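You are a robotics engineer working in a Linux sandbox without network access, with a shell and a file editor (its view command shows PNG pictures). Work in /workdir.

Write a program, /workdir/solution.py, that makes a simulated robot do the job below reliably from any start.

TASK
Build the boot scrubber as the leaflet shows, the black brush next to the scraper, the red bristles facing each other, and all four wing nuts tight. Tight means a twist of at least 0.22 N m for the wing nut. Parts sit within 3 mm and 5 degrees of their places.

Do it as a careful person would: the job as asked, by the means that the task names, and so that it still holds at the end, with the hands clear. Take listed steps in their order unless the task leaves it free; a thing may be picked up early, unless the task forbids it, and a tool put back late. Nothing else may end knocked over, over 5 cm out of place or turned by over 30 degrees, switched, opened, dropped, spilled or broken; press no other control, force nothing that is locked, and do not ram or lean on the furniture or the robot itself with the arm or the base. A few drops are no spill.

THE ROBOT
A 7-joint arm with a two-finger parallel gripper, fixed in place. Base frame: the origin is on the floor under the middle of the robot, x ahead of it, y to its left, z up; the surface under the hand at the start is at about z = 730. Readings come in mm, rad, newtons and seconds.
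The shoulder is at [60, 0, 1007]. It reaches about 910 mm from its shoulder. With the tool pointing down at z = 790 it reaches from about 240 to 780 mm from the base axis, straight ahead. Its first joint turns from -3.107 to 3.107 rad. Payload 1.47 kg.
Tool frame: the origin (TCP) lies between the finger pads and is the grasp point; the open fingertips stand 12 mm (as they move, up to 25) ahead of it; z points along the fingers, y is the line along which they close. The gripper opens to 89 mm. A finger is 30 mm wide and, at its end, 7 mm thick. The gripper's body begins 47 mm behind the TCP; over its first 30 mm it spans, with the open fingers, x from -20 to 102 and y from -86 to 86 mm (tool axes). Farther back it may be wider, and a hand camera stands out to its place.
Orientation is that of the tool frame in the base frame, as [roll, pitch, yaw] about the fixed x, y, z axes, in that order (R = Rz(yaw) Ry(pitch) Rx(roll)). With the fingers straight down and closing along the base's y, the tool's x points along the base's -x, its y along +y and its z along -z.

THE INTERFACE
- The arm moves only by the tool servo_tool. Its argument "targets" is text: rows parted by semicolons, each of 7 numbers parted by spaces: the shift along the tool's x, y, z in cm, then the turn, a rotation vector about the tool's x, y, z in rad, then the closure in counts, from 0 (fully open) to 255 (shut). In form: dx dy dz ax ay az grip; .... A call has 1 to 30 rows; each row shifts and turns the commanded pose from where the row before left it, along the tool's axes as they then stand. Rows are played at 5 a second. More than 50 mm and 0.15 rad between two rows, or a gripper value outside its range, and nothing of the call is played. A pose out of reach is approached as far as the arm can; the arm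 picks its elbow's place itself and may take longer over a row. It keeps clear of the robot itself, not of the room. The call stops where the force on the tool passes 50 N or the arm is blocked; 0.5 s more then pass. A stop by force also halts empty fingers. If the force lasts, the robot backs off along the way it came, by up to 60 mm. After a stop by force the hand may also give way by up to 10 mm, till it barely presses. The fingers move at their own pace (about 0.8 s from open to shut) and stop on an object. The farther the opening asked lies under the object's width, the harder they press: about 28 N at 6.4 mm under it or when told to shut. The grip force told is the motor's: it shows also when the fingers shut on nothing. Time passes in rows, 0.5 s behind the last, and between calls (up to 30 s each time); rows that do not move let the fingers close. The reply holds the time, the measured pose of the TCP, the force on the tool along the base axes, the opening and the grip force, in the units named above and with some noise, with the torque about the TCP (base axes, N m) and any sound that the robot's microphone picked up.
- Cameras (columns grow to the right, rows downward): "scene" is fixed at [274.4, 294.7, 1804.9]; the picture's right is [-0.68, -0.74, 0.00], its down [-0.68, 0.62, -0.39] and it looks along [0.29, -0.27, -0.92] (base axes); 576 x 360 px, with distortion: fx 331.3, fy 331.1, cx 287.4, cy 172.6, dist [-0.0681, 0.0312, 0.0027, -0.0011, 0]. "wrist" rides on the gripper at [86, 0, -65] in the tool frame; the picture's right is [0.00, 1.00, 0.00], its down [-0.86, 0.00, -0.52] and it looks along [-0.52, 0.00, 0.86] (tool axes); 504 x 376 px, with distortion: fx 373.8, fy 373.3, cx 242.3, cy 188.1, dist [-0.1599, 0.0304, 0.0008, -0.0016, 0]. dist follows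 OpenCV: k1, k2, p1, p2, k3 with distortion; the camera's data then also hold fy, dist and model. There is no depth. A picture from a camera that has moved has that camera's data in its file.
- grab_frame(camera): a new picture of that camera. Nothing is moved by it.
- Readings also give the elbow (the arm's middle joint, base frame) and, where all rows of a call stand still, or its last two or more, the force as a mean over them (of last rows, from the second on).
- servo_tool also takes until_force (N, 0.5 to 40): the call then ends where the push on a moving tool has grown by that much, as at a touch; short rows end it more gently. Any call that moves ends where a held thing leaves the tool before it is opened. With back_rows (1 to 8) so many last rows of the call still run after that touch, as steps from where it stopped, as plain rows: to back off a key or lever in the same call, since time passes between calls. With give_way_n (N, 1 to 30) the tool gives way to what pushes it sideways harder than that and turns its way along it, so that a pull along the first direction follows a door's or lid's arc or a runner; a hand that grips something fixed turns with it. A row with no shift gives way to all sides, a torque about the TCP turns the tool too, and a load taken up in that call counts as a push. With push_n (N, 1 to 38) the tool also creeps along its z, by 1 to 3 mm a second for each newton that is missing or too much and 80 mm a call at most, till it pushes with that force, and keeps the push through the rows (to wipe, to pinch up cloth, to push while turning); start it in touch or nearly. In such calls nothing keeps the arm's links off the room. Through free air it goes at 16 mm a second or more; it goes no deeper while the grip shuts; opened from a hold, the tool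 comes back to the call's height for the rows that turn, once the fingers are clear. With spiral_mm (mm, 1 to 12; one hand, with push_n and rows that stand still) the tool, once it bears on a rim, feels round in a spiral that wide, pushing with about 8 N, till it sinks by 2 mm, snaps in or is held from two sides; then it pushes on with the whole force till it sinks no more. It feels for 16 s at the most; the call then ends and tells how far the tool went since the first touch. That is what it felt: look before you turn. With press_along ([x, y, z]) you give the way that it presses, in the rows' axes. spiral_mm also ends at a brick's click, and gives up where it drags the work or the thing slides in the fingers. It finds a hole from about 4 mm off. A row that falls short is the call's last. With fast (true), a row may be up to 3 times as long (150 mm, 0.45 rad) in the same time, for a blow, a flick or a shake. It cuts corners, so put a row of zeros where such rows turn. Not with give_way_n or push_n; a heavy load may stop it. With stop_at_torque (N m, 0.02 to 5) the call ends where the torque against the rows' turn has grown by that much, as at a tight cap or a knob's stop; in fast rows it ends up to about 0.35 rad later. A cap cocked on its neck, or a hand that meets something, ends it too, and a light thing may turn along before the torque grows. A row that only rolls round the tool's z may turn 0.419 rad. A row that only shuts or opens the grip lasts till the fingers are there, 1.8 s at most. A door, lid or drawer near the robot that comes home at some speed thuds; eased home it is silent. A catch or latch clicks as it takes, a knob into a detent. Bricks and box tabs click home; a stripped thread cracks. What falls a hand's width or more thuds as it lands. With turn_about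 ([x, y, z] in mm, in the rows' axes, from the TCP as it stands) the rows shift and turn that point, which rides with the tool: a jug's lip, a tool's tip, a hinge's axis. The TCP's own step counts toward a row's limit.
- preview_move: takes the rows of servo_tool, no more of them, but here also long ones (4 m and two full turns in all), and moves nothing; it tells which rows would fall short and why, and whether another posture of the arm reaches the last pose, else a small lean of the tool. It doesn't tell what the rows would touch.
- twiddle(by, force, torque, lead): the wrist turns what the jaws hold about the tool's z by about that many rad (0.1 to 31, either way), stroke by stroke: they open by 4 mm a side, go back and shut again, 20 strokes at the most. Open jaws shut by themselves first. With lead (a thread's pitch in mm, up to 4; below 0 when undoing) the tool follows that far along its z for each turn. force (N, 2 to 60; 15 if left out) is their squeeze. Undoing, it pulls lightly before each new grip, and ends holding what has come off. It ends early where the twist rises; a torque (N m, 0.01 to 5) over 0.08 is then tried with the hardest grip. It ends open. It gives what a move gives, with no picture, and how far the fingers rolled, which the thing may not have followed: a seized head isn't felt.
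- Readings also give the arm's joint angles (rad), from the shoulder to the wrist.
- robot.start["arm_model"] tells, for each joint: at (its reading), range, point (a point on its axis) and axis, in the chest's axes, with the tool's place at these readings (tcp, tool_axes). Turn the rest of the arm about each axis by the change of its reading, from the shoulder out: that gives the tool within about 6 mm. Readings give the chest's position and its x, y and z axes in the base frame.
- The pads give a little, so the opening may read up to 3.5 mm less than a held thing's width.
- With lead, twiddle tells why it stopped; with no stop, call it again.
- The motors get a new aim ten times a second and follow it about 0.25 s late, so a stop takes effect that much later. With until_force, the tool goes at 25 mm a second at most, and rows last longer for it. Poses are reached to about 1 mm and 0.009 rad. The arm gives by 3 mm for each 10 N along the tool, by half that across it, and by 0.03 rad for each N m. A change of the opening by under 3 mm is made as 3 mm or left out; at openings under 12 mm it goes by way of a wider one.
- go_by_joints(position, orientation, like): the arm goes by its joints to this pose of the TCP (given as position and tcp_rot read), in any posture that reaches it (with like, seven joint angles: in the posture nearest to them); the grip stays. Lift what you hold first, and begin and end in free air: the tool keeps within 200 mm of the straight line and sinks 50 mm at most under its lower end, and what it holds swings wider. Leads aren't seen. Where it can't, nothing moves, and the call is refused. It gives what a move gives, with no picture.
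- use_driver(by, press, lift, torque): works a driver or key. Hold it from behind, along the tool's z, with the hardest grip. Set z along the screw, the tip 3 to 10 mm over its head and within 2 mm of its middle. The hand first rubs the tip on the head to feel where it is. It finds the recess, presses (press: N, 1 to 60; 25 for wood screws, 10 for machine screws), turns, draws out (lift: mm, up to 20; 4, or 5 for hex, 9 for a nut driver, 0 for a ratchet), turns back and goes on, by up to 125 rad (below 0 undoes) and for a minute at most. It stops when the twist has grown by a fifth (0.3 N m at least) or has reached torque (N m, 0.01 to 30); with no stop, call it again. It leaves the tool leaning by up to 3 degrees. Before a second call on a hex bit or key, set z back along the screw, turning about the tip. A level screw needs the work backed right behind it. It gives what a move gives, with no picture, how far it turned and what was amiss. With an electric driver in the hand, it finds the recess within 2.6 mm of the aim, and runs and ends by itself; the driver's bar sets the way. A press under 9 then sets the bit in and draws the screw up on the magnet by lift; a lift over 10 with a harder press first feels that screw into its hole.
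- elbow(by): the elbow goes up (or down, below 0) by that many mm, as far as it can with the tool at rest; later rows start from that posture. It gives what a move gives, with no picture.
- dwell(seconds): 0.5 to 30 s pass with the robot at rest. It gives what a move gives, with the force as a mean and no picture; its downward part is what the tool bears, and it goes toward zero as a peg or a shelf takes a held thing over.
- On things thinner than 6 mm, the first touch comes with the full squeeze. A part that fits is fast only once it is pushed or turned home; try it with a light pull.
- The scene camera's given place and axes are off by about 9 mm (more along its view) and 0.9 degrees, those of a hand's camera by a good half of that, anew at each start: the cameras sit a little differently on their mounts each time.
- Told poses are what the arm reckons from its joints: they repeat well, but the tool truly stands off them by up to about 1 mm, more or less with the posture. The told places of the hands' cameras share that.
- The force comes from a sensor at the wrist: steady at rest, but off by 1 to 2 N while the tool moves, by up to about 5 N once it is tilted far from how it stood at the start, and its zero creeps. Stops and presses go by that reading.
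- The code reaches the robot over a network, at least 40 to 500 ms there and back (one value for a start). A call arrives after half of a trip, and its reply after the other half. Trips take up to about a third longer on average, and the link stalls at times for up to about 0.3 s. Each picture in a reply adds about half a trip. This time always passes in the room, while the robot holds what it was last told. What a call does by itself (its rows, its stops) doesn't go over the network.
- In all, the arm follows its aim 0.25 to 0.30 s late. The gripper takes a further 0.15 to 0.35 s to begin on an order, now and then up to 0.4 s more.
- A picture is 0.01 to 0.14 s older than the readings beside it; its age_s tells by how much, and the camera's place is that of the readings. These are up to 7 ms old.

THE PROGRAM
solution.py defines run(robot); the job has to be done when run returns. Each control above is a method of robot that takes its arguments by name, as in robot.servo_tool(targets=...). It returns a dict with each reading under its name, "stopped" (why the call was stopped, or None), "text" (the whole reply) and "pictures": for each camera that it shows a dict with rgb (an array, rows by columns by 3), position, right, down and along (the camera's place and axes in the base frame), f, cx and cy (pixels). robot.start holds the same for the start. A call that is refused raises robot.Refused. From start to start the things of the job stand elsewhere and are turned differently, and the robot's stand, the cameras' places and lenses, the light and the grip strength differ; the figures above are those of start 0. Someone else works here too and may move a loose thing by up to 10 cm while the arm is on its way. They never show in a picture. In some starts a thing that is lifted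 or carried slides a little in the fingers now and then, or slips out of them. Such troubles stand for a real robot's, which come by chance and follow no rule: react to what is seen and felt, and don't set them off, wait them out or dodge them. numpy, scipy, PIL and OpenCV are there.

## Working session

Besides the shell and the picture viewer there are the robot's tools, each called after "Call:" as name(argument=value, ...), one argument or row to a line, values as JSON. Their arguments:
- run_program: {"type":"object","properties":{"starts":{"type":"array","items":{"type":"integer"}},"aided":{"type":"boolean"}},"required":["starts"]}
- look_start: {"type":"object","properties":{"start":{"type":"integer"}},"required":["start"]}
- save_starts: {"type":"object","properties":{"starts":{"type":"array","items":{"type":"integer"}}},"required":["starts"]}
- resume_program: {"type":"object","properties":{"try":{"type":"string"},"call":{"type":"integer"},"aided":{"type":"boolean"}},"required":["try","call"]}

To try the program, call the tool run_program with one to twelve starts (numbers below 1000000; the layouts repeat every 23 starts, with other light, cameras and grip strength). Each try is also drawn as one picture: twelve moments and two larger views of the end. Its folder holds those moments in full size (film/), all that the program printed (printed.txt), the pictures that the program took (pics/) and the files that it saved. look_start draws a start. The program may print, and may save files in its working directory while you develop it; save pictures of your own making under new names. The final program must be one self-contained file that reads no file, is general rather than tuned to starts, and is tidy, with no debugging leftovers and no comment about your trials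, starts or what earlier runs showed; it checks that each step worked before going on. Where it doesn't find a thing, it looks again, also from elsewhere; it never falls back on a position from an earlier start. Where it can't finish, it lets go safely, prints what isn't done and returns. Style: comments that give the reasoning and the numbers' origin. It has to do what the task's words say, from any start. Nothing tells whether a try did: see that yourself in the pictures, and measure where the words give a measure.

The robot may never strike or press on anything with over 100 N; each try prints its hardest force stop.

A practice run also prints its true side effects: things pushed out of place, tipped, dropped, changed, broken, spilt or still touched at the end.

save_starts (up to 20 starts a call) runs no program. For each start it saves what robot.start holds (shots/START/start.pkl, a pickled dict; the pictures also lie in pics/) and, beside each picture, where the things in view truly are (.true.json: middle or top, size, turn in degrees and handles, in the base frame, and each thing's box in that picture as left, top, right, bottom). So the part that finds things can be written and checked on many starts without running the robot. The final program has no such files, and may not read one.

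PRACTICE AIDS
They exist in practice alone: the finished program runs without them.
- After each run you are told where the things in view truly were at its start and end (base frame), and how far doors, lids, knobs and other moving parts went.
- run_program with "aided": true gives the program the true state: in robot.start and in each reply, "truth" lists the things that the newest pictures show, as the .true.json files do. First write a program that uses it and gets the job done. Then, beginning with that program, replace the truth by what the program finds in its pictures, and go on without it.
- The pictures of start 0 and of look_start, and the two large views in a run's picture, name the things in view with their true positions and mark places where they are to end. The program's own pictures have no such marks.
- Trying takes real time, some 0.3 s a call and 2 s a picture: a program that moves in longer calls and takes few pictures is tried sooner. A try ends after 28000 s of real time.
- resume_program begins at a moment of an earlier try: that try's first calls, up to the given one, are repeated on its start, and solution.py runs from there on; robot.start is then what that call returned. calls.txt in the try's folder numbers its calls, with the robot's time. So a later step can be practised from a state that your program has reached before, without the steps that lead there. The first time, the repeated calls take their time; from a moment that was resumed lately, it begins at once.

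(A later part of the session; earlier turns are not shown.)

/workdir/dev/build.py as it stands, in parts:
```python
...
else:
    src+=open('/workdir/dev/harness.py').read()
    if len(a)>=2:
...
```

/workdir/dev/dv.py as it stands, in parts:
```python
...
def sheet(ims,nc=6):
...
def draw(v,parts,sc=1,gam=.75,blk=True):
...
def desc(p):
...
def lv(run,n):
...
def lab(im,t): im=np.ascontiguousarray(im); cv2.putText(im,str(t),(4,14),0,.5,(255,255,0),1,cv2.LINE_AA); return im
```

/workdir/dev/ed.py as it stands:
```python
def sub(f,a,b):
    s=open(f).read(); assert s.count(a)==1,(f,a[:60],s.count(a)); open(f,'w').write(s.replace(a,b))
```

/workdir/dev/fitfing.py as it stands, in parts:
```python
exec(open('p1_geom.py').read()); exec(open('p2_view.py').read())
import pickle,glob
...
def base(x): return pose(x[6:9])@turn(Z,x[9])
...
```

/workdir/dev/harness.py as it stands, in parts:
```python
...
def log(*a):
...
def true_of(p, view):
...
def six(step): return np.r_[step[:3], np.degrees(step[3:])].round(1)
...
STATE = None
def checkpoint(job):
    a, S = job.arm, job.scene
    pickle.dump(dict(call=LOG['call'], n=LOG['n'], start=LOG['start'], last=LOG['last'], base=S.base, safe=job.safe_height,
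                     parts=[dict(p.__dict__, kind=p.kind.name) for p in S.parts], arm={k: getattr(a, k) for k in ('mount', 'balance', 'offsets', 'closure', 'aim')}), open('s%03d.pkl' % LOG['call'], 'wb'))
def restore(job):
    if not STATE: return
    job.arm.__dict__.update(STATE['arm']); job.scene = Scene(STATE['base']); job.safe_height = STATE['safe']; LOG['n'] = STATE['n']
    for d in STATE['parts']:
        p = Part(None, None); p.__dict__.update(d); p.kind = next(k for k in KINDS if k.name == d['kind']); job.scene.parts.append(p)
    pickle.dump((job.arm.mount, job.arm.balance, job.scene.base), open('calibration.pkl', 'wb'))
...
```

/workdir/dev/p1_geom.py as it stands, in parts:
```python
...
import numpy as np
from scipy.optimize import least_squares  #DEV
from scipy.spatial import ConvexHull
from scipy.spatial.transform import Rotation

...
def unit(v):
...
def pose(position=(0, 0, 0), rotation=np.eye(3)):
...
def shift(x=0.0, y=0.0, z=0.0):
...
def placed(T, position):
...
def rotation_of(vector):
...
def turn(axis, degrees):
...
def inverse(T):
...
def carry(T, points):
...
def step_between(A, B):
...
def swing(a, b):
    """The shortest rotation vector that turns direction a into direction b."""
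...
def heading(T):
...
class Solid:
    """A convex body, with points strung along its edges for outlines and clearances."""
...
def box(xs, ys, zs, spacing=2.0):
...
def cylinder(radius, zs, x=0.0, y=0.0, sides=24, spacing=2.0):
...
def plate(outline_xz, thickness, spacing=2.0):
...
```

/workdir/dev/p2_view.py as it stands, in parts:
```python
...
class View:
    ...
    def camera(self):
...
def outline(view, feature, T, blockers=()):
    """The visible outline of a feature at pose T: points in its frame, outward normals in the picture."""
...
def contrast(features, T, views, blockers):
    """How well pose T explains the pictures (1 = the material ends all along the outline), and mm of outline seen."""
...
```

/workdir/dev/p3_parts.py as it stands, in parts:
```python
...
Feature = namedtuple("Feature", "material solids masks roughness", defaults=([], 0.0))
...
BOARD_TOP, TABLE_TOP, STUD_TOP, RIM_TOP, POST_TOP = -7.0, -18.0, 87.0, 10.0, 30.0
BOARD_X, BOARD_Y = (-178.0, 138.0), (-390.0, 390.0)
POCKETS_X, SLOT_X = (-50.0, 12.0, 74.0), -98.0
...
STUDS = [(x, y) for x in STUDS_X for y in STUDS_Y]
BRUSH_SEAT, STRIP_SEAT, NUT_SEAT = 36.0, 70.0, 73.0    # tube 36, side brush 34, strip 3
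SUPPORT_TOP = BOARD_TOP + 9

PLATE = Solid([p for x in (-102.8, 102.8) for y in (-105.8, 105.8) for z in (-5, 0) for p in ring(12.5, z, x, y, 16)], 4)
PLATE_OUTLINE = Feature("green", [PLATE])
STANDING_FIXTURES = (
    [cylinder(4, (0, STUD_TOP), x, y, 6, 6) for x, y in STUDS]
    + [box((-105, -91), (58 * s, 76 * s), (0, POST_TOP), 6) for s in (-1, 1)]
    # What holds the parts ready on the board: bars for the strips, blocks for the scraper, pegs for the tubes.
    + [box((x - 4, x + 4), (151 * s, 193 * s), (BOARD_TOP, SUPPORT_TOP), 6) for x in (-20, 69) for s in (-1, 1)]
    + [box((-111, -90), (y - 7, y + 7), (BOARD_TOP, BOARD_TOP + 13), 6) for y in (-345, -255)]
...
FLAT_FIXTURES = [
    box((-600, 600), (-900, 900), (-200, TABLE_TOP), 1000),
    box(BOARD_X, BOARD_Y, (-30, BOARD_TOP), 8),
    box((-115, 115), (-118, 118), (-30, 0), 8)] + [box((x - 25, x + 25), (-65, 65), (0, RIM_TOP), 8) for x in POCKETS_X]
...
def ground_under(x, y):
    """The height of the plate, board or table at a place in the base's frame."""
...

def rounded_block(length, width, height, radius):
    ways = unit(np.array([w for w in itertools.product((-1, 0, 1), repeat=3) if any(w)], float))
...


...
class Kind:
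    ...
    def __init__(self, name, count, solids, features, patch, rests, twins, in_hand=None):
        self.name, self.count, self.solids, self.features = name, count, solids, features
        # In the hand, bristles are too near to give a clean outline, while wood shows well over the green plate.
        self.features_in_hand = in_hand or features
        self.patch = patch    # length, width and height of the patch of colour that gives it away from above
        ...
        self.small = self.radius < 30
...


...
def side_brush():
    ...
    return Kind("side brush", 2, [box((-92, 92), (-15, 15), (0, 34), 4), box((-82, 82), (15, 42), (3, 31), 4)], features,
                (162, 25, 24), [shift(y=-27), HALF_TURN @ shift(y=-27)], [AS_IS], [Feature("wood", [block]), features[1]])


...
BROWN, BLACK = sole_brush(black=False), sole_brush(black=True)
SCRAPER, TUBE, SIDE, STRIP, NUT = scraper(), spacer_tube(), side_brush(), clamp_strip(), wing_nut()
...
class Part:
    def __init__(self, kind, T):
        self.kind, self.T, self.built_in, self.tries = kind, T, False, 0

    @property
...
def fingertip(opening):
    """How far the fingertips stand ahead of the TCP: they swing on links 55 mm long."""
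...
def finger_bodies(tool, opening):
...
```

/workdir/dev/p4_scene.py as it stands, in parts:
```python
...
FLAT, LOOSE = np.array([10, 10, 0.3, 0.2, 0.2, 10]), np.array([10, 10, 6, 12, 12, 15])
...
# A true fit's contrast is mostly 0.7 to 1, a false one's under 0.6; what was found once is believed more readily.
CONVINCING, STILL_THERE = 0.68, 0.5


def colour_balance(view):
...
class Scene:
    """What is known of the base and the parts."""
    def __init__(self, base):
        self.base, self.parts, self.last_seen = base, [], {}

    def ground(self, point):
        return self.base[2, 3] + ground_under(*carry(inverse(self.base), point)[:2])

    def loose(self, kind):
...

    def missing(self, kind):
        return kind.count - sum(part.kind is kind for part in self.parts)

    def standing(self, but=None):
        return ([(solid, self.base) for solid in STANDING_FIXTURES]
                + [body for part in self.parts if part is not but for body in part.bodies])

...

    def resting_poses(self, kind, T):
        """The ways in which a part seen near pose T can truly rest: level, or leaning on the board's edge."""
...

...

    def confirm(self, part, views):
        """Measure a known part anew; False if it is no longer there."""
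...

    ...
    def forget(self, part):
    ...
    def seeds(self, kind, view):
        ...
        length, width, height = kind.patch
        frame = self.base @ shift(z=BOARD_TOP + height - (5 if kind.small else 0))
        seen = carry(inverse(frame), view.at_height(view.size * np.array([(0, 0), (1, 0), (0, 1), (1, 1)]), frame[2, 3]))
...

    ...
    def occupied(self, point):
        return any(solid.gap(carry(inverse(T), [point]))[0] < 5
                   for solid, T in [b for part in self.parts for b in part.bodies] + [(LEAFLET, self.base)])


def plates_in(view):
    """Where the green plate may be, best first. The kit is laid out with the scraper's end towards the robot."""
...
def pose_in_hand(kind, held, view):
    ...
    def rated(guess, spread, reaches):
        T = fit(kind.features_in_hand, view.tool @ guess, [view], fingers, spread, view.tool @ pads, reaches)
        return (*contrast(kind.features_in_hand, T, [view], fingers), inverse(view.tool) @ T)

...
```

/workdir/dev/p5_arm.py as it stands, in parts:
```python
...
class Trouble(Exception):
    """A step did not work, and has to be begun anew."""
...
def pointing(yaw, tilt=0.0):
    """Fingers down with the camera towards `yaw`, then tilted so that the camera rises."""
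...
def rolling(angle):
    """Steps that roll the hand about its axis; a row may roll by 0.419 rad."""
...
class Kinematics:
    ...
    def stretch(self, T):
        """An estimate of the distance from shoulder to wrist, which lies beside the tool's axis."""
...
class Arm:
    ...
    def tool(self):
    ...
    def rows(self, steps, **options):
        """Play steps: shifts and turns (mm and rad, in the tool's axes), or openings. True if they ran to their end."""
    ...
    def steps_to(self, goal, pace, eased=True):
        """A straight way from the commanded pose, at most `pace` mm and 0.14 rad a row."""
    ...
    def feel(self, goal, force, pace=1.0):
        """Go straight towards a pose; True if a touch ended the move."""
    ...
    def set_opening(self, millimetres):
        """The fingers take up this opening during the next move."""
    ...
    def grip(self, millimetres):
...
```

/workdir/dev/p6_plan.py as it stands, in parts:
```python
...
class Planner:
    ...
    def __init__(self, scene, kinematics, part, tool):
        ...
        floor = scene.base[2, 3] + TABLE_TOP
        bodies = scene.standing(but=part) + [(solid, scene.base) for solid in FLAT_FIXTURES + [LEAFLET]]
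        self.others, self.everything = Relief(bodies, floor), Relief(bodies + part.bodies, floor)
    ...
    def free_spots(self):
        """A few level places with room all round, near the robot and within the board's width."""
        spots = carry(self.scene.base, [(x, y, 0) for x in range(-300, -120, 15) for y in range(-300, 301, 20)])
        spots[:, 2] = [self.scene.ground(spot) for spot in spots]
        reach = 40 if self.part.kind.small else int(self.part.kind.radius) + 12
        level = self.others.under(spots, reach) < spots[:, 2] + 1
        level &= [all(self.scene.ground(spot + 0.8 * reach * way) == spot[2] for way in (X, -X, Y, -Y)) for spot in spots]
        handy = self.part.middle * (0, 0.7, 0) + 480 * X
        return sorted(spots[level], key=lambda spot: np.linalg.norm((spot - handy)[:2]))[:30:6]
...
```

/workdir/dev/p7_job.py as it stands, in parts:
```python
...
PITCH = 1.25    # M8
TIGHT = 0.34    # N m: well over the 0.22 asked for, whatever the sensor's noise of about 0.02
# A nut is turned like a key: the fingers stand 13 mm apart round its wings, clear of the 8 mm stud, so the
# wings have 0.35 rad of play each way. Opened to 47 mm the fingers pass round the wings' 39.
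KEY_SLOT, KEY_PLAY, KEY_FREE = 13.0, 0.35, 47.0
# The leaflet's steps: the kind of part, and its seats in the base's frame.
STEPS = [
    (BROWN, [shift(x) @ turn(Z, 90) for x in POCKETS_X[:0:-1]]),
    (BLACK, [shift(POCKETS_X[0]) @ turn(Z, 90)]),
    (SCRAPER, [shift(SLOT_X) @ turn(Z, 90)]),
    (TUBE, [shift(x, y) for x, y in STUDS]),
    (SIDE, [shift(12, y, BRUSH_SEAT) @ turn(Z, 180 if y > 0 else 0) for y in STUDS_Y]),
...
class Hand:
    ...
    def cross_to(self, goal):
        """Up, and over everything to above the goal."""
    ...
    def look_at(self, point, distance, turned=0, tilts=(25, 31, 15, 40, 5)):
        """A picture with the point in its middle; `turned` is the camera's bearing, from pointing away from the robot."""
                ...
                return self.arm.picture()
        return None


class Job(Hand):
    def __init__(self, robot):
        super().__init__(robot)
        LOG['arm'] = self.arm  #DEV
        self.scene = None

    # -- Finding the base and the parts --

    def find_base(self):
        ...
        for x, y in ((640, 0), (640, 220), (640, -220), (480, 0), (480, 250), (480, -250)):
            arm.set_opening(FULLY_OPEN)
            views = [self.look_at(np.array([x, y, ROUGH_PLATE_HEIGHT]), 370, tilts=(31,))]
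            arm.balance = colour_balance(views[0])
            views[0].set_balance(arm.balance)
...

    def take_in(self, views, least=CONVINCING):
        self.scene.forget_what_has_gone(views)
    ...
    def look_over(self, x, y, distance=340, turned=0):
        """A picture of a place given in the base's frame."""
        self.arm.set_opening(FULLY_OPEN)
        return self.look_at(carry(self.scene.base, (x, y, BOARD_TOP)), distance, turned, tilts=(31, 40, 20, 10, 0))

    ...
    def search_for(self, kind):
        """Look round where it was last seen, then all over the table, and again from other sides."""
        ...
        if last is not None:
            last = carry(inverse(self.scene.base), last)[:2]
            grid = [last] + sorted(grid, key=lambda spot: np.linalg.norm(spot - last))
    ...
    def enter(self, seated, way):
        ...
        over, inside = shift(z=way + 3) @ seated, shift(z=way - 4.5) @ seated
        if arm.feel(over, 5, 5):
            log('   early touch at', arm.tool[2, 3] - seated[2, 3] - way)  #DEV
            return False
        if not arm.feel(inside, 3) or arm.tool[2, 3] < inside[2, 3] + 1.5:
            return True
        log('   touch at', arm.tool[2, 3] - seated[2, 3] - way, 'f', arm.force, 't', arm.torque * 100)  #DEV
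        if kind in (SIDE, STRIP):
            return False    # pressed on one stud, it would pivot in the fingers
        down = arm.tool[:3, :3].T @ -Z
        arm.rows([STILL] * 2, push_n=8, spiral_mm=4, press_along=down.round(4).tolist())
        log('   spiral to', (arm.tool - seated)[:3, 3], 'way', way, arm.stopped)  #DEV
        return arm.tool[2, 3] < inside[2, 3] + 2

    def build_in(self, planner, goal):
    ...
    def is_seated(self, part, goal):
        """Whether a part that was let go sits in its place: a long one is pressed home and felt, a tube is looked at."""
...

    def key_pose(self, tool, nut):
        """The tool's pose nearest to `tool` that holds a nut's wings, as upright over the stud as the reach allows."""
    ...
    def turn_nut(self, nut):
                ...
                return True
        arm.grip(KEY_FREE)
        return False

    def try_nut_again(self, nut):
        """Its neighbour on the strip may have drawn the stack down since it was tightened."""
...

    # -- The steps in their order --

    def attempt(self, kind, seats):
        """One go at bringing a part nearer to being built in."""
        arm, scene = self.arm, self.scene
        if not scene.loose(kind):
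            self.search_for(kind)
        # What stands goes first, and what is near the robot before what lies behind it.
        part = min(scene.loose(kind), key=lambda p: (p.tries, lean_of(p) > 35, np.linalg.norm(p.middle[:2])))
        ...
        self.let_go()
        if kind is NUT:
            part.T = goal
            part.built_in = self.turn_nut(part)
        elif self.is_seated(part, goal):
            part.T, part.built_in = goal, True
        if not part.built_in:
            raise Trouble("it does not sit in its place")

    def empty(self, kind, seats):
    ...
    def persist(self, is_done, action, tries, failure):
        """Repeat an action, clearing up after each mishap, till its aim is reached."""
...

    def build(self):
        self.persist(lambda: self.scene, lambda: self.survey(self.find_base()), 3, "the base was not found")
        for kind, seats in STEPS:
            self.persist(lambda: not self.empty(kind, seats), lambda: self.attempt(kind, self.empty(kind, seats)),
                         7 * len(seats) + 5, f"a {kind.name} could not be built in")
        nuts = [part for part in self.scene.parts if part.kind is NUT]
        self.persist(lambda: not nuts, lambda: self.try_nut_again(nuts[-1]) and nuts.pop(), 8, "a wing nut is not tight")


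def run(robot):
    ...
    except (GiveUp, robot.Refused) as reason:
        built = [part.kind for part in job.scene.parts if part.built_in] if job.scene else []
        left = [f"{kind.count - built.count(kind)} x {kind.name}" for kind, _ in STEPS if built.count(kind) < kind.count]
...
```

```bash
cd /workdir/dev; python3 - <<'E'
from ed import sub
# ---- parts: base and board apart
s=open('p3_parts.py').read()
a=s.index("STANDING_FIXTURES = ("); b=s.index("def rounded_block")
s=s[:a]+'''BASE_POSTS = ([cylinder(4, (0, STUD_TOP), x, y, 6, 6) for x, y in STUDS]
              + [box((-105, -91), (58 * s, 76 * s), (0, POST_TOP), 6) for s in (-1, 1)])
BASE_FLATS = [box((-115, 115), (-118, 118), (-30, 0), 8)] + [box((x - 25, x + 25), (-65, 65), (0, RIM_TOP), 8) for x in POCKETS_X]
# The board's frame is that of the base in its place on it. It has bars for the strips, blocks for the
# scraper and pegs for the tubes, and the leaflet leans back behind its left half.
BOARD_POSTS = ([box((x - 4, x + 4), (151 * s, 193 * s), (BOARD_TOP, SUPPORT_TOP), 6) for x in (-20, 69) for s in (-1, 1)]
               + [box((-111, -90), (y - 7, y + 7), (BOARD_TOP, BOARD_TOP + 13), 6) for y in (-345, -255)]
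               + [cylinder(3, (BOARD_TOP, BOARD_TOP + 10), -140, y, 6, 6) for y in (186, 242, 298, 354)])
LEAFLET = Solid([(x, y, z) for y in (90, 490) for x, z in ((140, TABLE_TOP), (400, TABLE_TOP), (400, 280), (330, 280))], 20)
BOARD_FLATS = [box(BOARD_X, BOARD_Y, (-30, BOARD_TOP), 8), LEAFLET]


'''+s[b:]
open('p3_parts.py','w').write(s)
sub('p3_parts.py',"BOARD_X, BOARD_Y = (-178.0, 138.0), (-390.0, 390.0)","BOARD_X, BOARD_Y = (-180.0, 140.0), (-390.0, 390.0)")
sub('p3_parts.py',"[Feature(\"wood\", [block]), features[1]])","[features[1], Feature(\"wood\", [block])])")
sub('p3_parts.py',"""        # In the hand, bristles are too near to give a clean outline, while wood shows well over the green plate.
""","""        # In the hand, bristles are too near to give a clean outline. The first feature is the one that always shows.
""")
sub('p3_parts.py',"""        self.kind, self.T, self.built_in, self.tries = kind, T, False, 0
""","""        self.kind, self.T, self.tries = kind, T, 0
        self.built_in = self.tight = False
""")
# ---- scene
sub('p4_scene.py','''        self.base, self.parts, self.last_seen = base, [], {}

    def ground(self, point):
        return self.base[2, 3] + ground_under(*carry(inverse(self.base), point)[:2])
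''','''        self.base, self.board, self.parts, self.last_seen = base, base, [], {}

    def ground(self, points):
        """The height of the plate, board or table under each point."""
        on_plate = (abs(carry(inverse(self.base), points)[..., :2]) < (115, 118)).all(-1)
        x, y, _ = carry(inverse(self.board), points).T
        on_board = (BOARD_X[0] < x) & (x < BOARD_X[1]) & (BOARD_Y[0] < y) & (y < BOARD_Y[1])
        return self.board[2, 3] + np.where(on_plate, 0, np.where(on_board, BOARD_TOP, TABLE_TOP))
''')
sub('p4_scene.py','''        return ([(solid, self.base) for solid in STANDING_FIXTURES]
''','''        return ([(solid, self.base) for solid in BASE_POSTS] + [(solid, self.board) for solid in BOARD_POSTS]
''')
s=open('p4_scene.py').read()
a=s.index("    def resting_poses"); b=s.index("    def confirm")
s=s[:a]+'''    def settled(self, kind, T, lever):
        """The pose in which a long part lies lowest across a step, with its weight acting `lever` off its middle."""
        (x0, y0, _), (x1, y1, _) = kind.solids[0].corners[[0, -1]]
        underside = np.array([(x, y, 0) for x in np.linspace(x0, x1, 25) for y in np.linspace(y0, y1, 40)])
        for _ in range(4):
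            points, middle = carry(T, underside), carry(T, kind.solids[0].middle)
            rise, dx, dy = linprog([1, *lever[:2]], -np.c_[np.ones(len(points)), (points - middle)[:, :2]],
                                   points[:, 2] - self.ground(points), bounds=[(None, None), (-0.3, 0.3), (-0.3, 0.3)]).x
            T = pose(middle + rise * Z, rotation_of((dy, -dx, 0))) @ pose(-middle) @ T
        return T

    def resting_poses(self, kind, T):
        """The ways in which a part seen near pose T can truly rest: level, or leaning on the board's edge."""
        axis = T[:3, 2]
        if kind is NUT and axis[2] < 0.96:
            return []
        level = unit(axis * (1, 1, 0)) if kind is TUBE and abs(axis[2]) < 0.7 else Z * np.sign(axis[2])
        T = pose(carry(T, kind.middle), rotation_of(swing(axis, level)) @ T[:3, :3]) @ pose(-kind.middle)
        corners, middle = carry(T, kind.corners), carry(T, kind.middle)
        floors = set(self.ground(middle + 6 * COMPASS)) | ({self.board[2, 3] + SUPPORT_TOP} if kind is STRIP else set())
        poses = [shift(z=floor - corners[:, 2].min()) @ T for floor in floors]
        if kind in (BROWN, BLACK, SIDE, STRIP) and np.ptp(self.ground(corners)) > 0:
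            for leaning in [self.settled(kind, poses[0], 5 * way) for way in COMPASS]:
                if all(np.abs(leaning - other)[2, :3].max() > 0.03 for other in poses):
                    poses.append(leaning)
        return poses

    def clearance(self, kind, T):
        """How far a pose floats over the ground; below 0 if it is sunk into it."""
        corners = carry(T, kind.corners)
        return (corners[:, 2] - np.min([self.ground(corners + 2 * way) for way in COMPASS], 0)).min()

    def grounded(self, kind, T, eye):
        """One view hardly tells distance: the pose slid along the line of sight till it touches the ground."""
        sight = unit(carry(T, kind.middle) - eye)
        for _ in range(3):
            T = pose(-sight * self.clearance(kind, T) / sight[2]) @ T
        return T

    def best_fit(self, kind, guesses, views, but=None):
        """The pose that explains the views best, and its contrast. A true resting pose counts as the likelier."""
        blockers = self.blockers(kind, guesses[0], views, but)

        def rated(T, spread, reaches):
            T = fit(kind.features, T, views, blockers, spread, pose(carry(T, kind.features[0].solids[0].middle)), reaches)
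            value, length = contrast(kind.features, T, views, blockers)
            return value * min(1, length / (3.5 * kind.radius)), T

        def best(ratings):
            return sorted(ratings, key=lambda rating: -rating[0])

        if kind.small:
            rough = best(rated(T, LOOSE if kind is NUT else FLAT, (4, 2)) for T in guesses)
            free = best(rated(T, LOOSE, (2, 1, 0.6)) for _, T in rough[:3 if kind is NUT else 1])[0]
            landed = self.grounded(kind, free[1], views[0].eye)
            resting = best(rated(T, FLAT, (3, 1.5, 0.6)) for T in self.resting_poses(kind, landed) or [landed])[0]
            enough = free[0] - 0.04 if self.clearance(kind, free[1]) > -1.5 else 0
        else:
            resting = best(rated(T, FLAT, (10, 5, 2)) for T in guesses)[0]
            for _ in range(3):    # where it leans, its place and its lean depend on each other
                poses = self.resting_poses(kind, resting[1])
                resting = best(rated(T, FLAT, (6, 3, 1.5, 0.6)) for T in poses)[0]
                if len(poses) == 1:
                    break
            free = rated(resting[1], LOOSE, (10, 6, 4, 2, 1))
            enough = min(free[0] - 0.12, 0.6)
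        value, T = resting if resting[0] >= enough else free
        return T, value

    def follow_base(self, views):
        """The base stands loose on the board. If it has been shifted, what is built in has gone with it."""
        built = [part for part in self.parts if part.built_in]

        def rated(T):
            load = [(solid, T @ inverse(self.base) @ part.T) for part in built for solid in part.kind.solids]
            blockers = [load + finger_bodies(view.tool, view.opening) for view in views]
            T = fit([PLATE_OUTLINE], T, views, blockers, FLAT * (2, 2, 0.1, 0.1, 0.1, 1), T, (20, 10, 5, 2, 1, 0.6))
            return contrast([PLATE_OUTLINE], T, views, blockers)[0], T

        others = [placed(T, (*T[:2, 3], self.base[2, 3])) for T in plates_in(views[0])[:2]]
        value, T = max(map(rated, [self.base] + others), key=lambda rating: rating[0])
        self.base_rating = value, step_between(self.base, T)  #DEV
        if value > STILL_THERE and np.linalg.norm(carry(T, PLATE.corners) - carry(self.base, PLATE.corners), axis=1).max() > 1:
            for part in built:
                part.T = T @ inverse(self.base) @ part.T
            self.base = T

    def follow_nut(self, nut, views):
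        """Measure how high on its stud a nut is, and how it is turned. False if it is not there."""
        blockers = self.blockers(NUT, nut.T, views, nut)
        guesses = [pose((*nut.T[:2, 3], self.base[2, 3] + z)) @ turn(Z, yaw)
                   for z in np.linspace(NUT_SEAT, THREAD_START, 4) for yaw in range(0, 180, 15)]
        guesses.sort(key=lambda T: -contrast(NUT.features, T, views, blockers)[0])
        fits = [fit(NUT.features, T, views, blockers, np.array([0.3, 0.3, 3, 0.2, 0.2, 15]), T, (3, 1.5, 0.6)) for T in guesses[:4]]
        value, T = max(((contrast(NUT.features, T, views, blockers)[0], T) for T in fits), key=lambda rating: rating[0])
        nut.T, nut.value = placed(turn(Z, heading(T)), (*nut.T[:2, 3], max(T[2, 3], self.base[2, 3] + NUT_SEAT))), value
        return value > STILL_THERE

'''+s[b:]
open('p4_scene.py','w').write(s)
sub('p4_scene.py',"        frame = self.base @ shift(z=BOARD_TOP + height","        frame = self.board @ shift(z=BOARD_TOP + height")
sub('p4_scene.py',"[(LEAFLET, self.base)])","[(LEAFLET, self.board)])")
sub('p4_scene.py',"        return (*contrast(kind.features_in_hand, T, [view], fingers), inverse(view.tool) @ T)","        return (*contrast(kind.features_in_hand[:1], T, [view], fingers), inverse(view.tool) @ T)")
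sub('p4_scene.py',"CONVINCING, STILL_THERE = 0.68, 0.5\n","CONVINCING, STILL_THERE = 0.68, 0.5\nCOMPASS = np.array([X, -X, Y, -Y])\n")
sub('p1_geom.py',"from scipy.optimize import least_squares  #DEV\n","from scipy.optimize import least_squares  #DEV\nfrom scipy.optimize import linprog\n")
sub('p3_parts.py',"BRUSH_SEAT, STRIP_SEAT, NUT_SEAT = 36.0, 70.0, 73.0    # tube 36, side brush 34, strip 3\n","BRUSH_SEAT, STRIP_SEAT, NUT_SEAT = 36.0, 70.0, 73.0    # tube 36, side brush 34, strip 3\nTHREAD_START = 80.0    # a nut slides down its stud this far before the thread takes it\n")
# ---- planner
sub('p6_plan.py',"[(solid, scene.base) for solid in FLAT_FIXTURES + [LEAFLET]]","[(solid, scene.base) for solid in BASE_FLATS] + [(solid, scene.board) for solid in BOARD_FLATS]")
sub('p6_plan.py',"""        spots = carry(self.scene.base, [(x, y, 0) for x in range(-300, -120, 15) for y in range(-300, 301, 20)])
        spots[:, 2] = [self.scene.ground(spot) for spot in spots]
""","""        spots = carry(self.scene.board, [(x, y, 0) for x in range(-300, -120, 15) for y in range(-300, 301, 20)])
        spots[:, 2] = self.scene.ground(spots)
""")
sub('p6_plan.py',"        level &= [all(self.scene.ground(spot + 0.8 * reach * way) == spot[2] for way in (X, -X, Y, -Y)) for spot in spots]\n",
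"        level &= np.all([self.scene.ground(spots + 0.8 * reach * way) == spots[:, 2] for way in COMPASS], 0)\n")
E
cat > t_.py <<'E'
from dv import *
import time
ims=[]
for run,n,xy in (('013_start3',58,(-56,-92)),('013_start20',75,(-56,92))):
    v=lv(run,n); S=Scene(v.B); S.parts=[Part(k,v.B@x) for k,q in STEPS[:-1] for x in q]
    nut=Part(NUT,v.B@shift(*xy,80)); S.parts.append(nut); t=time.time()
    print(S.follow_nut(nut,[v]),desc(nut),nut.T[2,3]-v.B[2,3],[ (t['centre'],t['yaw']) for t in v.truth if 'nut' in t['name']],time.time()-t)
    for p in S.parts: p.built_in=True
    S.follow_base([v]); print(S.base_rating)
    ims.append(lab(draw(v,[nut]),run))
v=lv('013_start8',15); S=Scene(v.B); p=Part(BLACK,v.parts[0].T); p=[q for q in v.parts if q.kind is BLACK][0]; S.parts=[p]; t=time.time(); print(S.confirm(p,[v]),desc(p),time.time()-t); ims.append(draw(v,[p]))
for run,n in (('013_start1',50),('013_start1',54),('013_start1',57),('013_start20',53),('013_start20',62),('013_start1',72)):
    v=lv(run,n); S=Scene(v.B); c=v.eye+v.camera[:3,2]*245
    p=min([q for q in v.parts if q.kind is NUT],key=lambda q:np.linalg.norm(q.middle-c)); S.parts=[p]; S.confirm(p,[v]); print(desc(p),[(t['centre'],t['yaw'],t['tilt']) for t in v.truth if 'nut' in t['name'] and np.linalg.norm(t['centre']-p.middle)<20])
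sheet(ims,3)
E
python3 t_.py
```

```text
True wing nut [ 615.9 -202.2  833. ] yaw 135 tilt 0 xz 0 v 0.75 74.85616016915117 [([456.0, -370.0, 738.0], 111.0), ([539.0, -383.0, 749.0], 65.0), ([617.0, -17.0, 831.0], 130.0), ([616.0, -201.0, 831.0], -45.0)] 0.16561579704284668
(0.9331228733062744, array([-0.22,  0.1 , -0.  , -0.  , -0.  , -0.  ]))
True wing nut [615.3  83.  833.4] yaw 111 tilt 0 xz 0 v 0.67 75.11930667482 [([614.0, -101.0, 843.0], 153.0), ([617.0, -101.0, 831.0], -56.0), ([616.0, 83.0, 832.0], 111.0), ([752.0, 84.0, 832.0], 91.0)] 0.24758195877075195
(0.981173574924469, array([-0.14, -0.24,  0.  , -0.  , -0.  ,  0.  ]))
True black sole brush [ 830.2 -183.1  756.1] yaw 88 tilt 23 xz 0 v 0.80 0.6751866340637207
wing nut [ 476.3 -110.3  738.9] yaw -40 tilt 88 xz 16 v 0.83 [([477.0, -111.0, 738.0], -40.0, 90)]
wing nut [ 444.4 -179.6  741. ] yaw -59 tilt 0 xz -0 v 0.74 [([445.0, -180.0, 740.0], 121.0, 0)]
wing nut [ 452.6 -340.7  738.5] yaw -97 tilt 90 xz -6 v 0.82 [([454.0, -341.0, 738.0], 82.0, 90)]
wing nut [ 434.5 -254.5  739.5] yaw -136 tilt 80 xz 3 v 0.88 [([436.0, -255.0, 738.0], -137.0, 90)]
wing nut [ 447.3 -131.3  740.3] yaw -63 tilt 0 xz -0 v 0.75 [([449.0, -131.0, 740.0], 118.0, 0)]
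wing nut [ 676.5 -203.3  752.6] yaw 70 tilt 70 xz 2 v 0.91 [([676.0, -204.0, 748.0], 69.0, 119)]
```

```bash
cd /workdir/dev; python3 - <<'E'
from ed import sub
f='p7_job.py'
sub(f,"THREAD_START = 80.0    # a nut slides down its stud this far before the thread takes it\n","")
sub(f,"TIGHT = 0.34    # N m: well over the 0.22 asked for, whatever the sensor's noise of about 0.02","TIGHT = 0.36    # N m: well over the 0.22 asked for, whatever the sensor's noise of about 0.02")
sub(f,"KEY_SLOT, KEY_PLAY, KEY_FREE = 13.0, 0.35, 47.0\n","""KEY_SLOT, KEY_PLAY, KEY_FREE = 13.0, 0.35, 47.0
# The fingertips' height over a nut's foot: for turning it, and for pinching its wings above the stud's end.
KEY_HEIGHT, PINCH_HEIGHT = 12.5, STUD_TOP - NUT_SEAT + 1.6
""")
sub(f,"        self.scene = None\n","        self.scene, self.base_in_doubt = None, False\n")
sub(f,"carry(self.scene.base, (x, y, BOARD_TOP))","carry(self.scene.board, (x, y, BOARD_TOP))")
sub(f,"A picture of a place given in the base's frame.","A picture of a place given in the board's frame.")
sub(f,"last = carry(inverse(self.scene.base), last)[:2]","last = carry(inverse(self.scene.board), last)[:2]")
sub(f,'''    def take_in(self''','''    def check_base(self):
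        """After a bump, see whether the base is still where it was."""
        if self.base_in_doubt:
            self.scene.follow_base(self.look_round(self.scene.base[:3, 3], 330, (0, 80, -80)))
            log('   base checked', self.scene.base_rating[0], six(self.scene.base_rating[1]))  #DEV
            self.base_in_doubt = False

    def take_in(self''')
sub(f,'''        return None


class Job''','''        return None

    def look_round(self, point, distance, bearings):
        self.arm.set_opening(FULLY_OPEN)
        views = [view for view in (self.look_at(point, distance, turned) for turned in bearings) if view]
        if not views:
            raise Trouble("the camera cannot be brought there")
        return views


class Job''')
sub(f,'''            arm.set_opening(FULLY_OPEN)
            views = [view for view in [self.look_at(part.middle, 245, (-60, 0, 60)[part.tries % 3])] if view]
''','''            views = self.look_round(part.middle, 245, ((0,), (60, -60), (-100, 0), (100, 0))[(part.tries - 1) % 4])
''')
sub(f,'''        if arm.feel(over, 5, 5):
            log('   early touch at', arm.tool[2, 3] - seated[2, 3] - way)  #DEV
            return False
        if not arm.feel(inside, 3) or arm.tool[2, 3] < inside[2, 3] + 1.5:
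            return True
        log('   touch at', arm.tool[2, 3] - seated[2, 3] - way, 'f', arm.force, 't', arm.torque * 100)  #DEV
        if kind in (SIDE, STRIP):
            return False    # pressed on one stud, it would pivot in the fingers
''','''        too_high = arm.feel(over, 5, 5)
        if not too_high and (not arm.feel(inside, 3) or arm.tool[2, 3] < inside[2, 3] + 1):
            return True
        log('   touch at', arm.tool[2, 3] - seated[2, 3] - way, 'f', arm.force, 't', arm.torque * 100)  #DEV
        self.base_in_doubt = True
        if too_high or kind in (SIDE, STRIP):    # pressed on one stud, these would pivot in the fingers
            return False
''')
sub(f,"        return arm.tool[2, 3] < inside[2, 3] + 2\n","        return arm.tool[2, 3] < inside[2, 3] + 1 and np.linalg.norm((arm.tool - seated)[:2, 3]) < 4.5\n")
s=open(f).read()
a=s.index("    def key_pose"); b=s.index("    # -- The steps in their order --")
s=s[:a]+'''    def key_pose(self, tool, nut, height):
        """The pose nearest to `tool` with the fingertips so high on a nut, as upright over it as the reach allows."""
        tips = nut.T[:3, 3] + height * Z
        away = unit((tips - self.kinematics.shoulder) * (1, 1, 0))
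        for lean in np.radians(np.arange(0, 12, 0.5)):
            rotation = rotation_of(swing(tool[:3, 2], unit(away * np.tan(lean) - Z))) @ tool[:3, :3]
            key = pose(tips, rotation) @ shift(z=-fingertip(KEY_SLOT))
            if self.kinematics.stretch(key) < STRETCH - 2:
                break
        return key

    def steps_to_key(self, nut, height):
        return self.arm.steps_to(self.key_pose(self.arm.target, nut, height), 5, eased=False)

    def tighten(self, nut, idle_force, idle_torque):
        """Pinch the wings and turn on in small steps. True once the twist, measured at rest, is enough."""
        arm = self.arm

        def twist():
            return (idle_torque - arm.torque) @ arm.tool[:3, 2]

        # Fingers that pinch the stud instead would feel its friction as a twist, so they are set higher then.
        for higher in (0, 1, 2):
            arm.rows([KEY_SLOT] * bool(higher) + self.steps_to_key(nut, PINCH_HEIGHT + higher) + [0, STILL])
            log('     pinch', higher, arm.joints[6], twist(), 'w', arm.opening, arm.squeeze)  #DEV
            if arm.opening < 6 or twist() >= TIGHT:
                break
        else:
            return False
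        while twist() < TIGHT and arm.opening > 1.5 and arm.joints[6] < 2.85:
            arm.rows(rolling(0.12 if twist() < 0.22 else 0.06) + [STILL] * 2)
            log('     twist', arm.joints[6], twist(), 'w', arm.opening, arm.squeeze, 'f', arm.force)  #DEV
            if np.linalg.norm((arm.force - idle_force)[:2]) > 9:    # it has only one wing, and would drag the base
                return False
        return twist() >= TIGHT and arm.opening > 1.5

    def turn_nut(self, nut, snug):
        """With the open fingers round a nut, turn it down in half turns till it is snug, and then tight."""
        arm, idle = self.arm, (self.arm.force, self.arm.torque)
        seat = self.scene.base[2, 3] + NUT_SEAT
        # The thread is 5.6 turns long. Each stroke ends at 1.6 rad of the last joint, which leaves 1.2 to tighten with.
        for _ in range(17):
            # Only a nut that has come down on its strip can be tight.
            if snug and nut.T[2, 3] < seat + 3:
                nut.T[2, 3] = seat
                nut.tight = self.tighten(nut, *idle)
                if nut.tight or arm.opening < 1.5:
                    break
            back = rolling(-np.pi - KEY_PLAY) if arm.joints[6] > 1.0 else []
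            arm.rows([KEY_FREE if back else KEY_SLOT] + self.steps_to_key(nut, KEY_HEIGHT) + back + [KEY_SLOT])
            start = arm.joints[6]
            snug = not arm.rows(rolling(1.6 - start), stop_at_torque=0.1)
            log('     stroke', start, arm.joints[6], 'z', nut.T[2, 3] - seat, 'f', arm.force, 'tz', arm.torque[2] * 100, 'w', arm.opening, 'stopped' * snug)  #DEV
            nut.T[2, 3] = max(seat, nut.T[2, 3] - PITCH * max(0, arm.joints[6] - start - KEY_PLAY) / (2 * np.pi))
            if snug:
                arm.rows(rolling(-0.25))    # the fingers come square to the wings
        log('   tight' if nut.tight else '   NOT TIGHT', 'z', nut.T[2, 3] - seat)  #DEV
        nut.T = placed(turn(Z, heading(arm.tool)), nut.T[:3, 3])
        arm.grip(KEY_FREE)
        if not nut.tight:
            raise Trouble("the nut did not get tight")

    def revisit(self, nut):
        """Look at a nut on its stud, and go on turning it from where it is."""
        arm, scene = self.arm, self.scene
        self.check_base()
        views = []
        for turned in (0, 80, -80):
            views += self.look_round(nut.middle, 215, (turned,))
            if scene.follow_nut(nut, views):
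                break
        else:
            scene.forget(nut)
            raise Trouble("the nut is not on its stud")
        log('   nut seen', views[-1].n, desc(nut), nut.value, 'z', nut.T[2, 3] - scene.base[2, 3] - NUT_SEAT, true_of(nut, views[-1]))  #DEV
        snug = nut.T[2, 3] < scene.base[2, 3] + NUT_SEAT + 3
        if snug:
            nut.T[2, 3] = scene.base[2, 3] + NUT_SEAT
        keys = [self.key_pose(pointing(heading(nut.T) + half), nut, PINCH_HEIGHT if snug else KEY_HEIGHT) for half in (0, 180)]
        key = min(keys, key=lambda T: abs((heading(T) - np.degrees(np.arctan2(T[1, 3], T[0, 3])) + 150) % 360 - 180))
        arm.set_opening(KEY_FREE)
        self.cross_to(key)
        if arm.feel(key, 6, 5) and arm.tool[2, 3] > key[2, 3] + 3:
            raise Trouble("the fingers met something")
        self.turn_nut(nut, snug)

'''+s[b:]
open(f,'w').write(s)
sub(f,'''        arm, scene = self.arm, self.scene
        if not scene.loose(kind):
            self.search_for(kind)
''','''        scene = self.scene
        if scene.slack_nuts():
            return self.revisit(scene.slack_nuts()[0])
        self.check_base()
        seats = self.empty(kind, seats)
        if not scene.loose(kind):
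            self.search_for(kind)
''')
sub(f,'''        if kind is NUT:
            part.T = goal
            part.built_in = self.turn_nut(part)
        elif self.is_seated(part, goal):
            part.T, part.built_in = goal, True
        if not part.built_in:
            raise Trouble("it does not sit in its place")
''','''        if kind is not NUT and not self.is_seated(part, goal):
            self.base_in_doubt = True
            raise Trouble("it does not sit in its place")
        part.T, part.built_in = goal, True
        if kind is NUT:
            self.turn_nut(part, snug=False)
''')
sub(f,"        arm.grip(KEY_FREE)\n        if not nut.tight:\n","        arm.grip(KEY_FREE)\n        if not nut.tight:\n            self.base_in_doubt = True\n")
sub(f,'''            self.persist(lambda: not self.empty(kind, seats), lambda: self.attempt(kind, self.empty(kind, seats)),
                         7 * len(seats) + 5, f"a {kind.name} could not be built in")
        nuts = [part for part in self.scene.parts if part.kind is NUT]
        self.persist(lambda: not nuts, lambda: self.try_nut_again(nuts[-1]) and nuts.pop(), 8, "a wing nut is not tight")
''','''            self.carry_out(kind, seats)
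        # Each nut is tried once more: its neighbour may have drawn the strip down since.
        for part in self.scene.parts:
            part.tight = False
        self.carry_out(*STEPS[-1])
''')
sub(f,'''    def build(self):
''','''    def carry_out(self, kind, seats):
        self.persist(lambda: not self.empty(kind, seats) and not self.scene.slack_nuts(), lambda: self.attempt(kind, seats),
                     7 * len(seats) + 5, f"a {kind.name} could not be built in")

    def build(self):
''')
sub('p4_scene.py','''    def missing(self''','''    def slack_nuts(self):
        return [part for part in self.parts if part.kind is NUT and part.built_in and not part.tight]

    def missing(self''')
sub(f,"built = [part.kind for part in job.scene.parts if part.built_in] if job.scene else []","built = [part.kind for part in job.scene.parts if part.built_in and (part.tight or part.kind is not NUT)] if job.scene else []")
s=open('harness.py').read(); s=s[:s.index('OVER = ')]
s=s.replace("base=S.base, safe","base=S.base, board=S.board, safe").replace("job.safe_height = STATE['safe'];","job.scene.board = STATE.get('board', STATE['base']); job.safe_height = STATE['safe'];")
open('harness.py','w').write(s)
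E
grep -n "ground_under\|FIXTURES" p*.py; python3 build.py dev; python3 -m pyflakes ../solution.py 2>/dev/null | head; python3 tplan.py 8 | cut -c1-170 | head -8
```

```text
1908 lines
start 8
   brown sole brush [ 633.9 -158.1  760.8] yaw 90 tilt 0 xz -0 | yaw -90 tilt 0 roll -0 c 0  -> True [685. 142. 749.] yaw 90 tilt 0 roll 0 drop 4.0 0.7s
   brown sole brush [ 706.2 -158.3  760.8] yaw 90 tilt 0 xz 0 | yaw -90 tilt 10 roll -0 c 10  -> True [747. 142. 749.] yaw 90 tilt 10 roll 0 drop 4.0 0.7s
  NO PLAN black sole brush [ 831.1 -182.8  756.1] yaw 88 tilt 23 xz -0 v 0.97 0 5 []
   scraper [ 573.3 -158.9  765.3] yaw 90 tilt 0 xz -0 | yaw -90 tilt 0 roll -0 c 0  -> True [575. 142. 749.] yaw 90 tilt -0 roll 0 drop 0.0 0.3s
   spacer tube [493.8 300.8 759.7] yaw 1 tilt 0 xz -0 | yaw 0 tilt -0 roll 0 c 0  -> True [617. 234. 749.] yaw 29 tilt -0 roll 0 drop 1.4 0.3s
   spacer tube [573.6 472.2 759.8] yaw 1 tilt 0 xz -0 | yaw -45 tilt -0 roll 0 c 0  -> True [617.  50. 749.] yaw -1 tilt 0 roll 0 drop 1.4 0.2s
   spacer tube [465.9 232.9 740.7] yaw 92 tilt 90 xz 5 | yaw -178 tilt -20 roll 0 c 2  -> False [448. 161. 767.] yaw -38 tilt 70 roll 0 drop 0.0 0.1s
```

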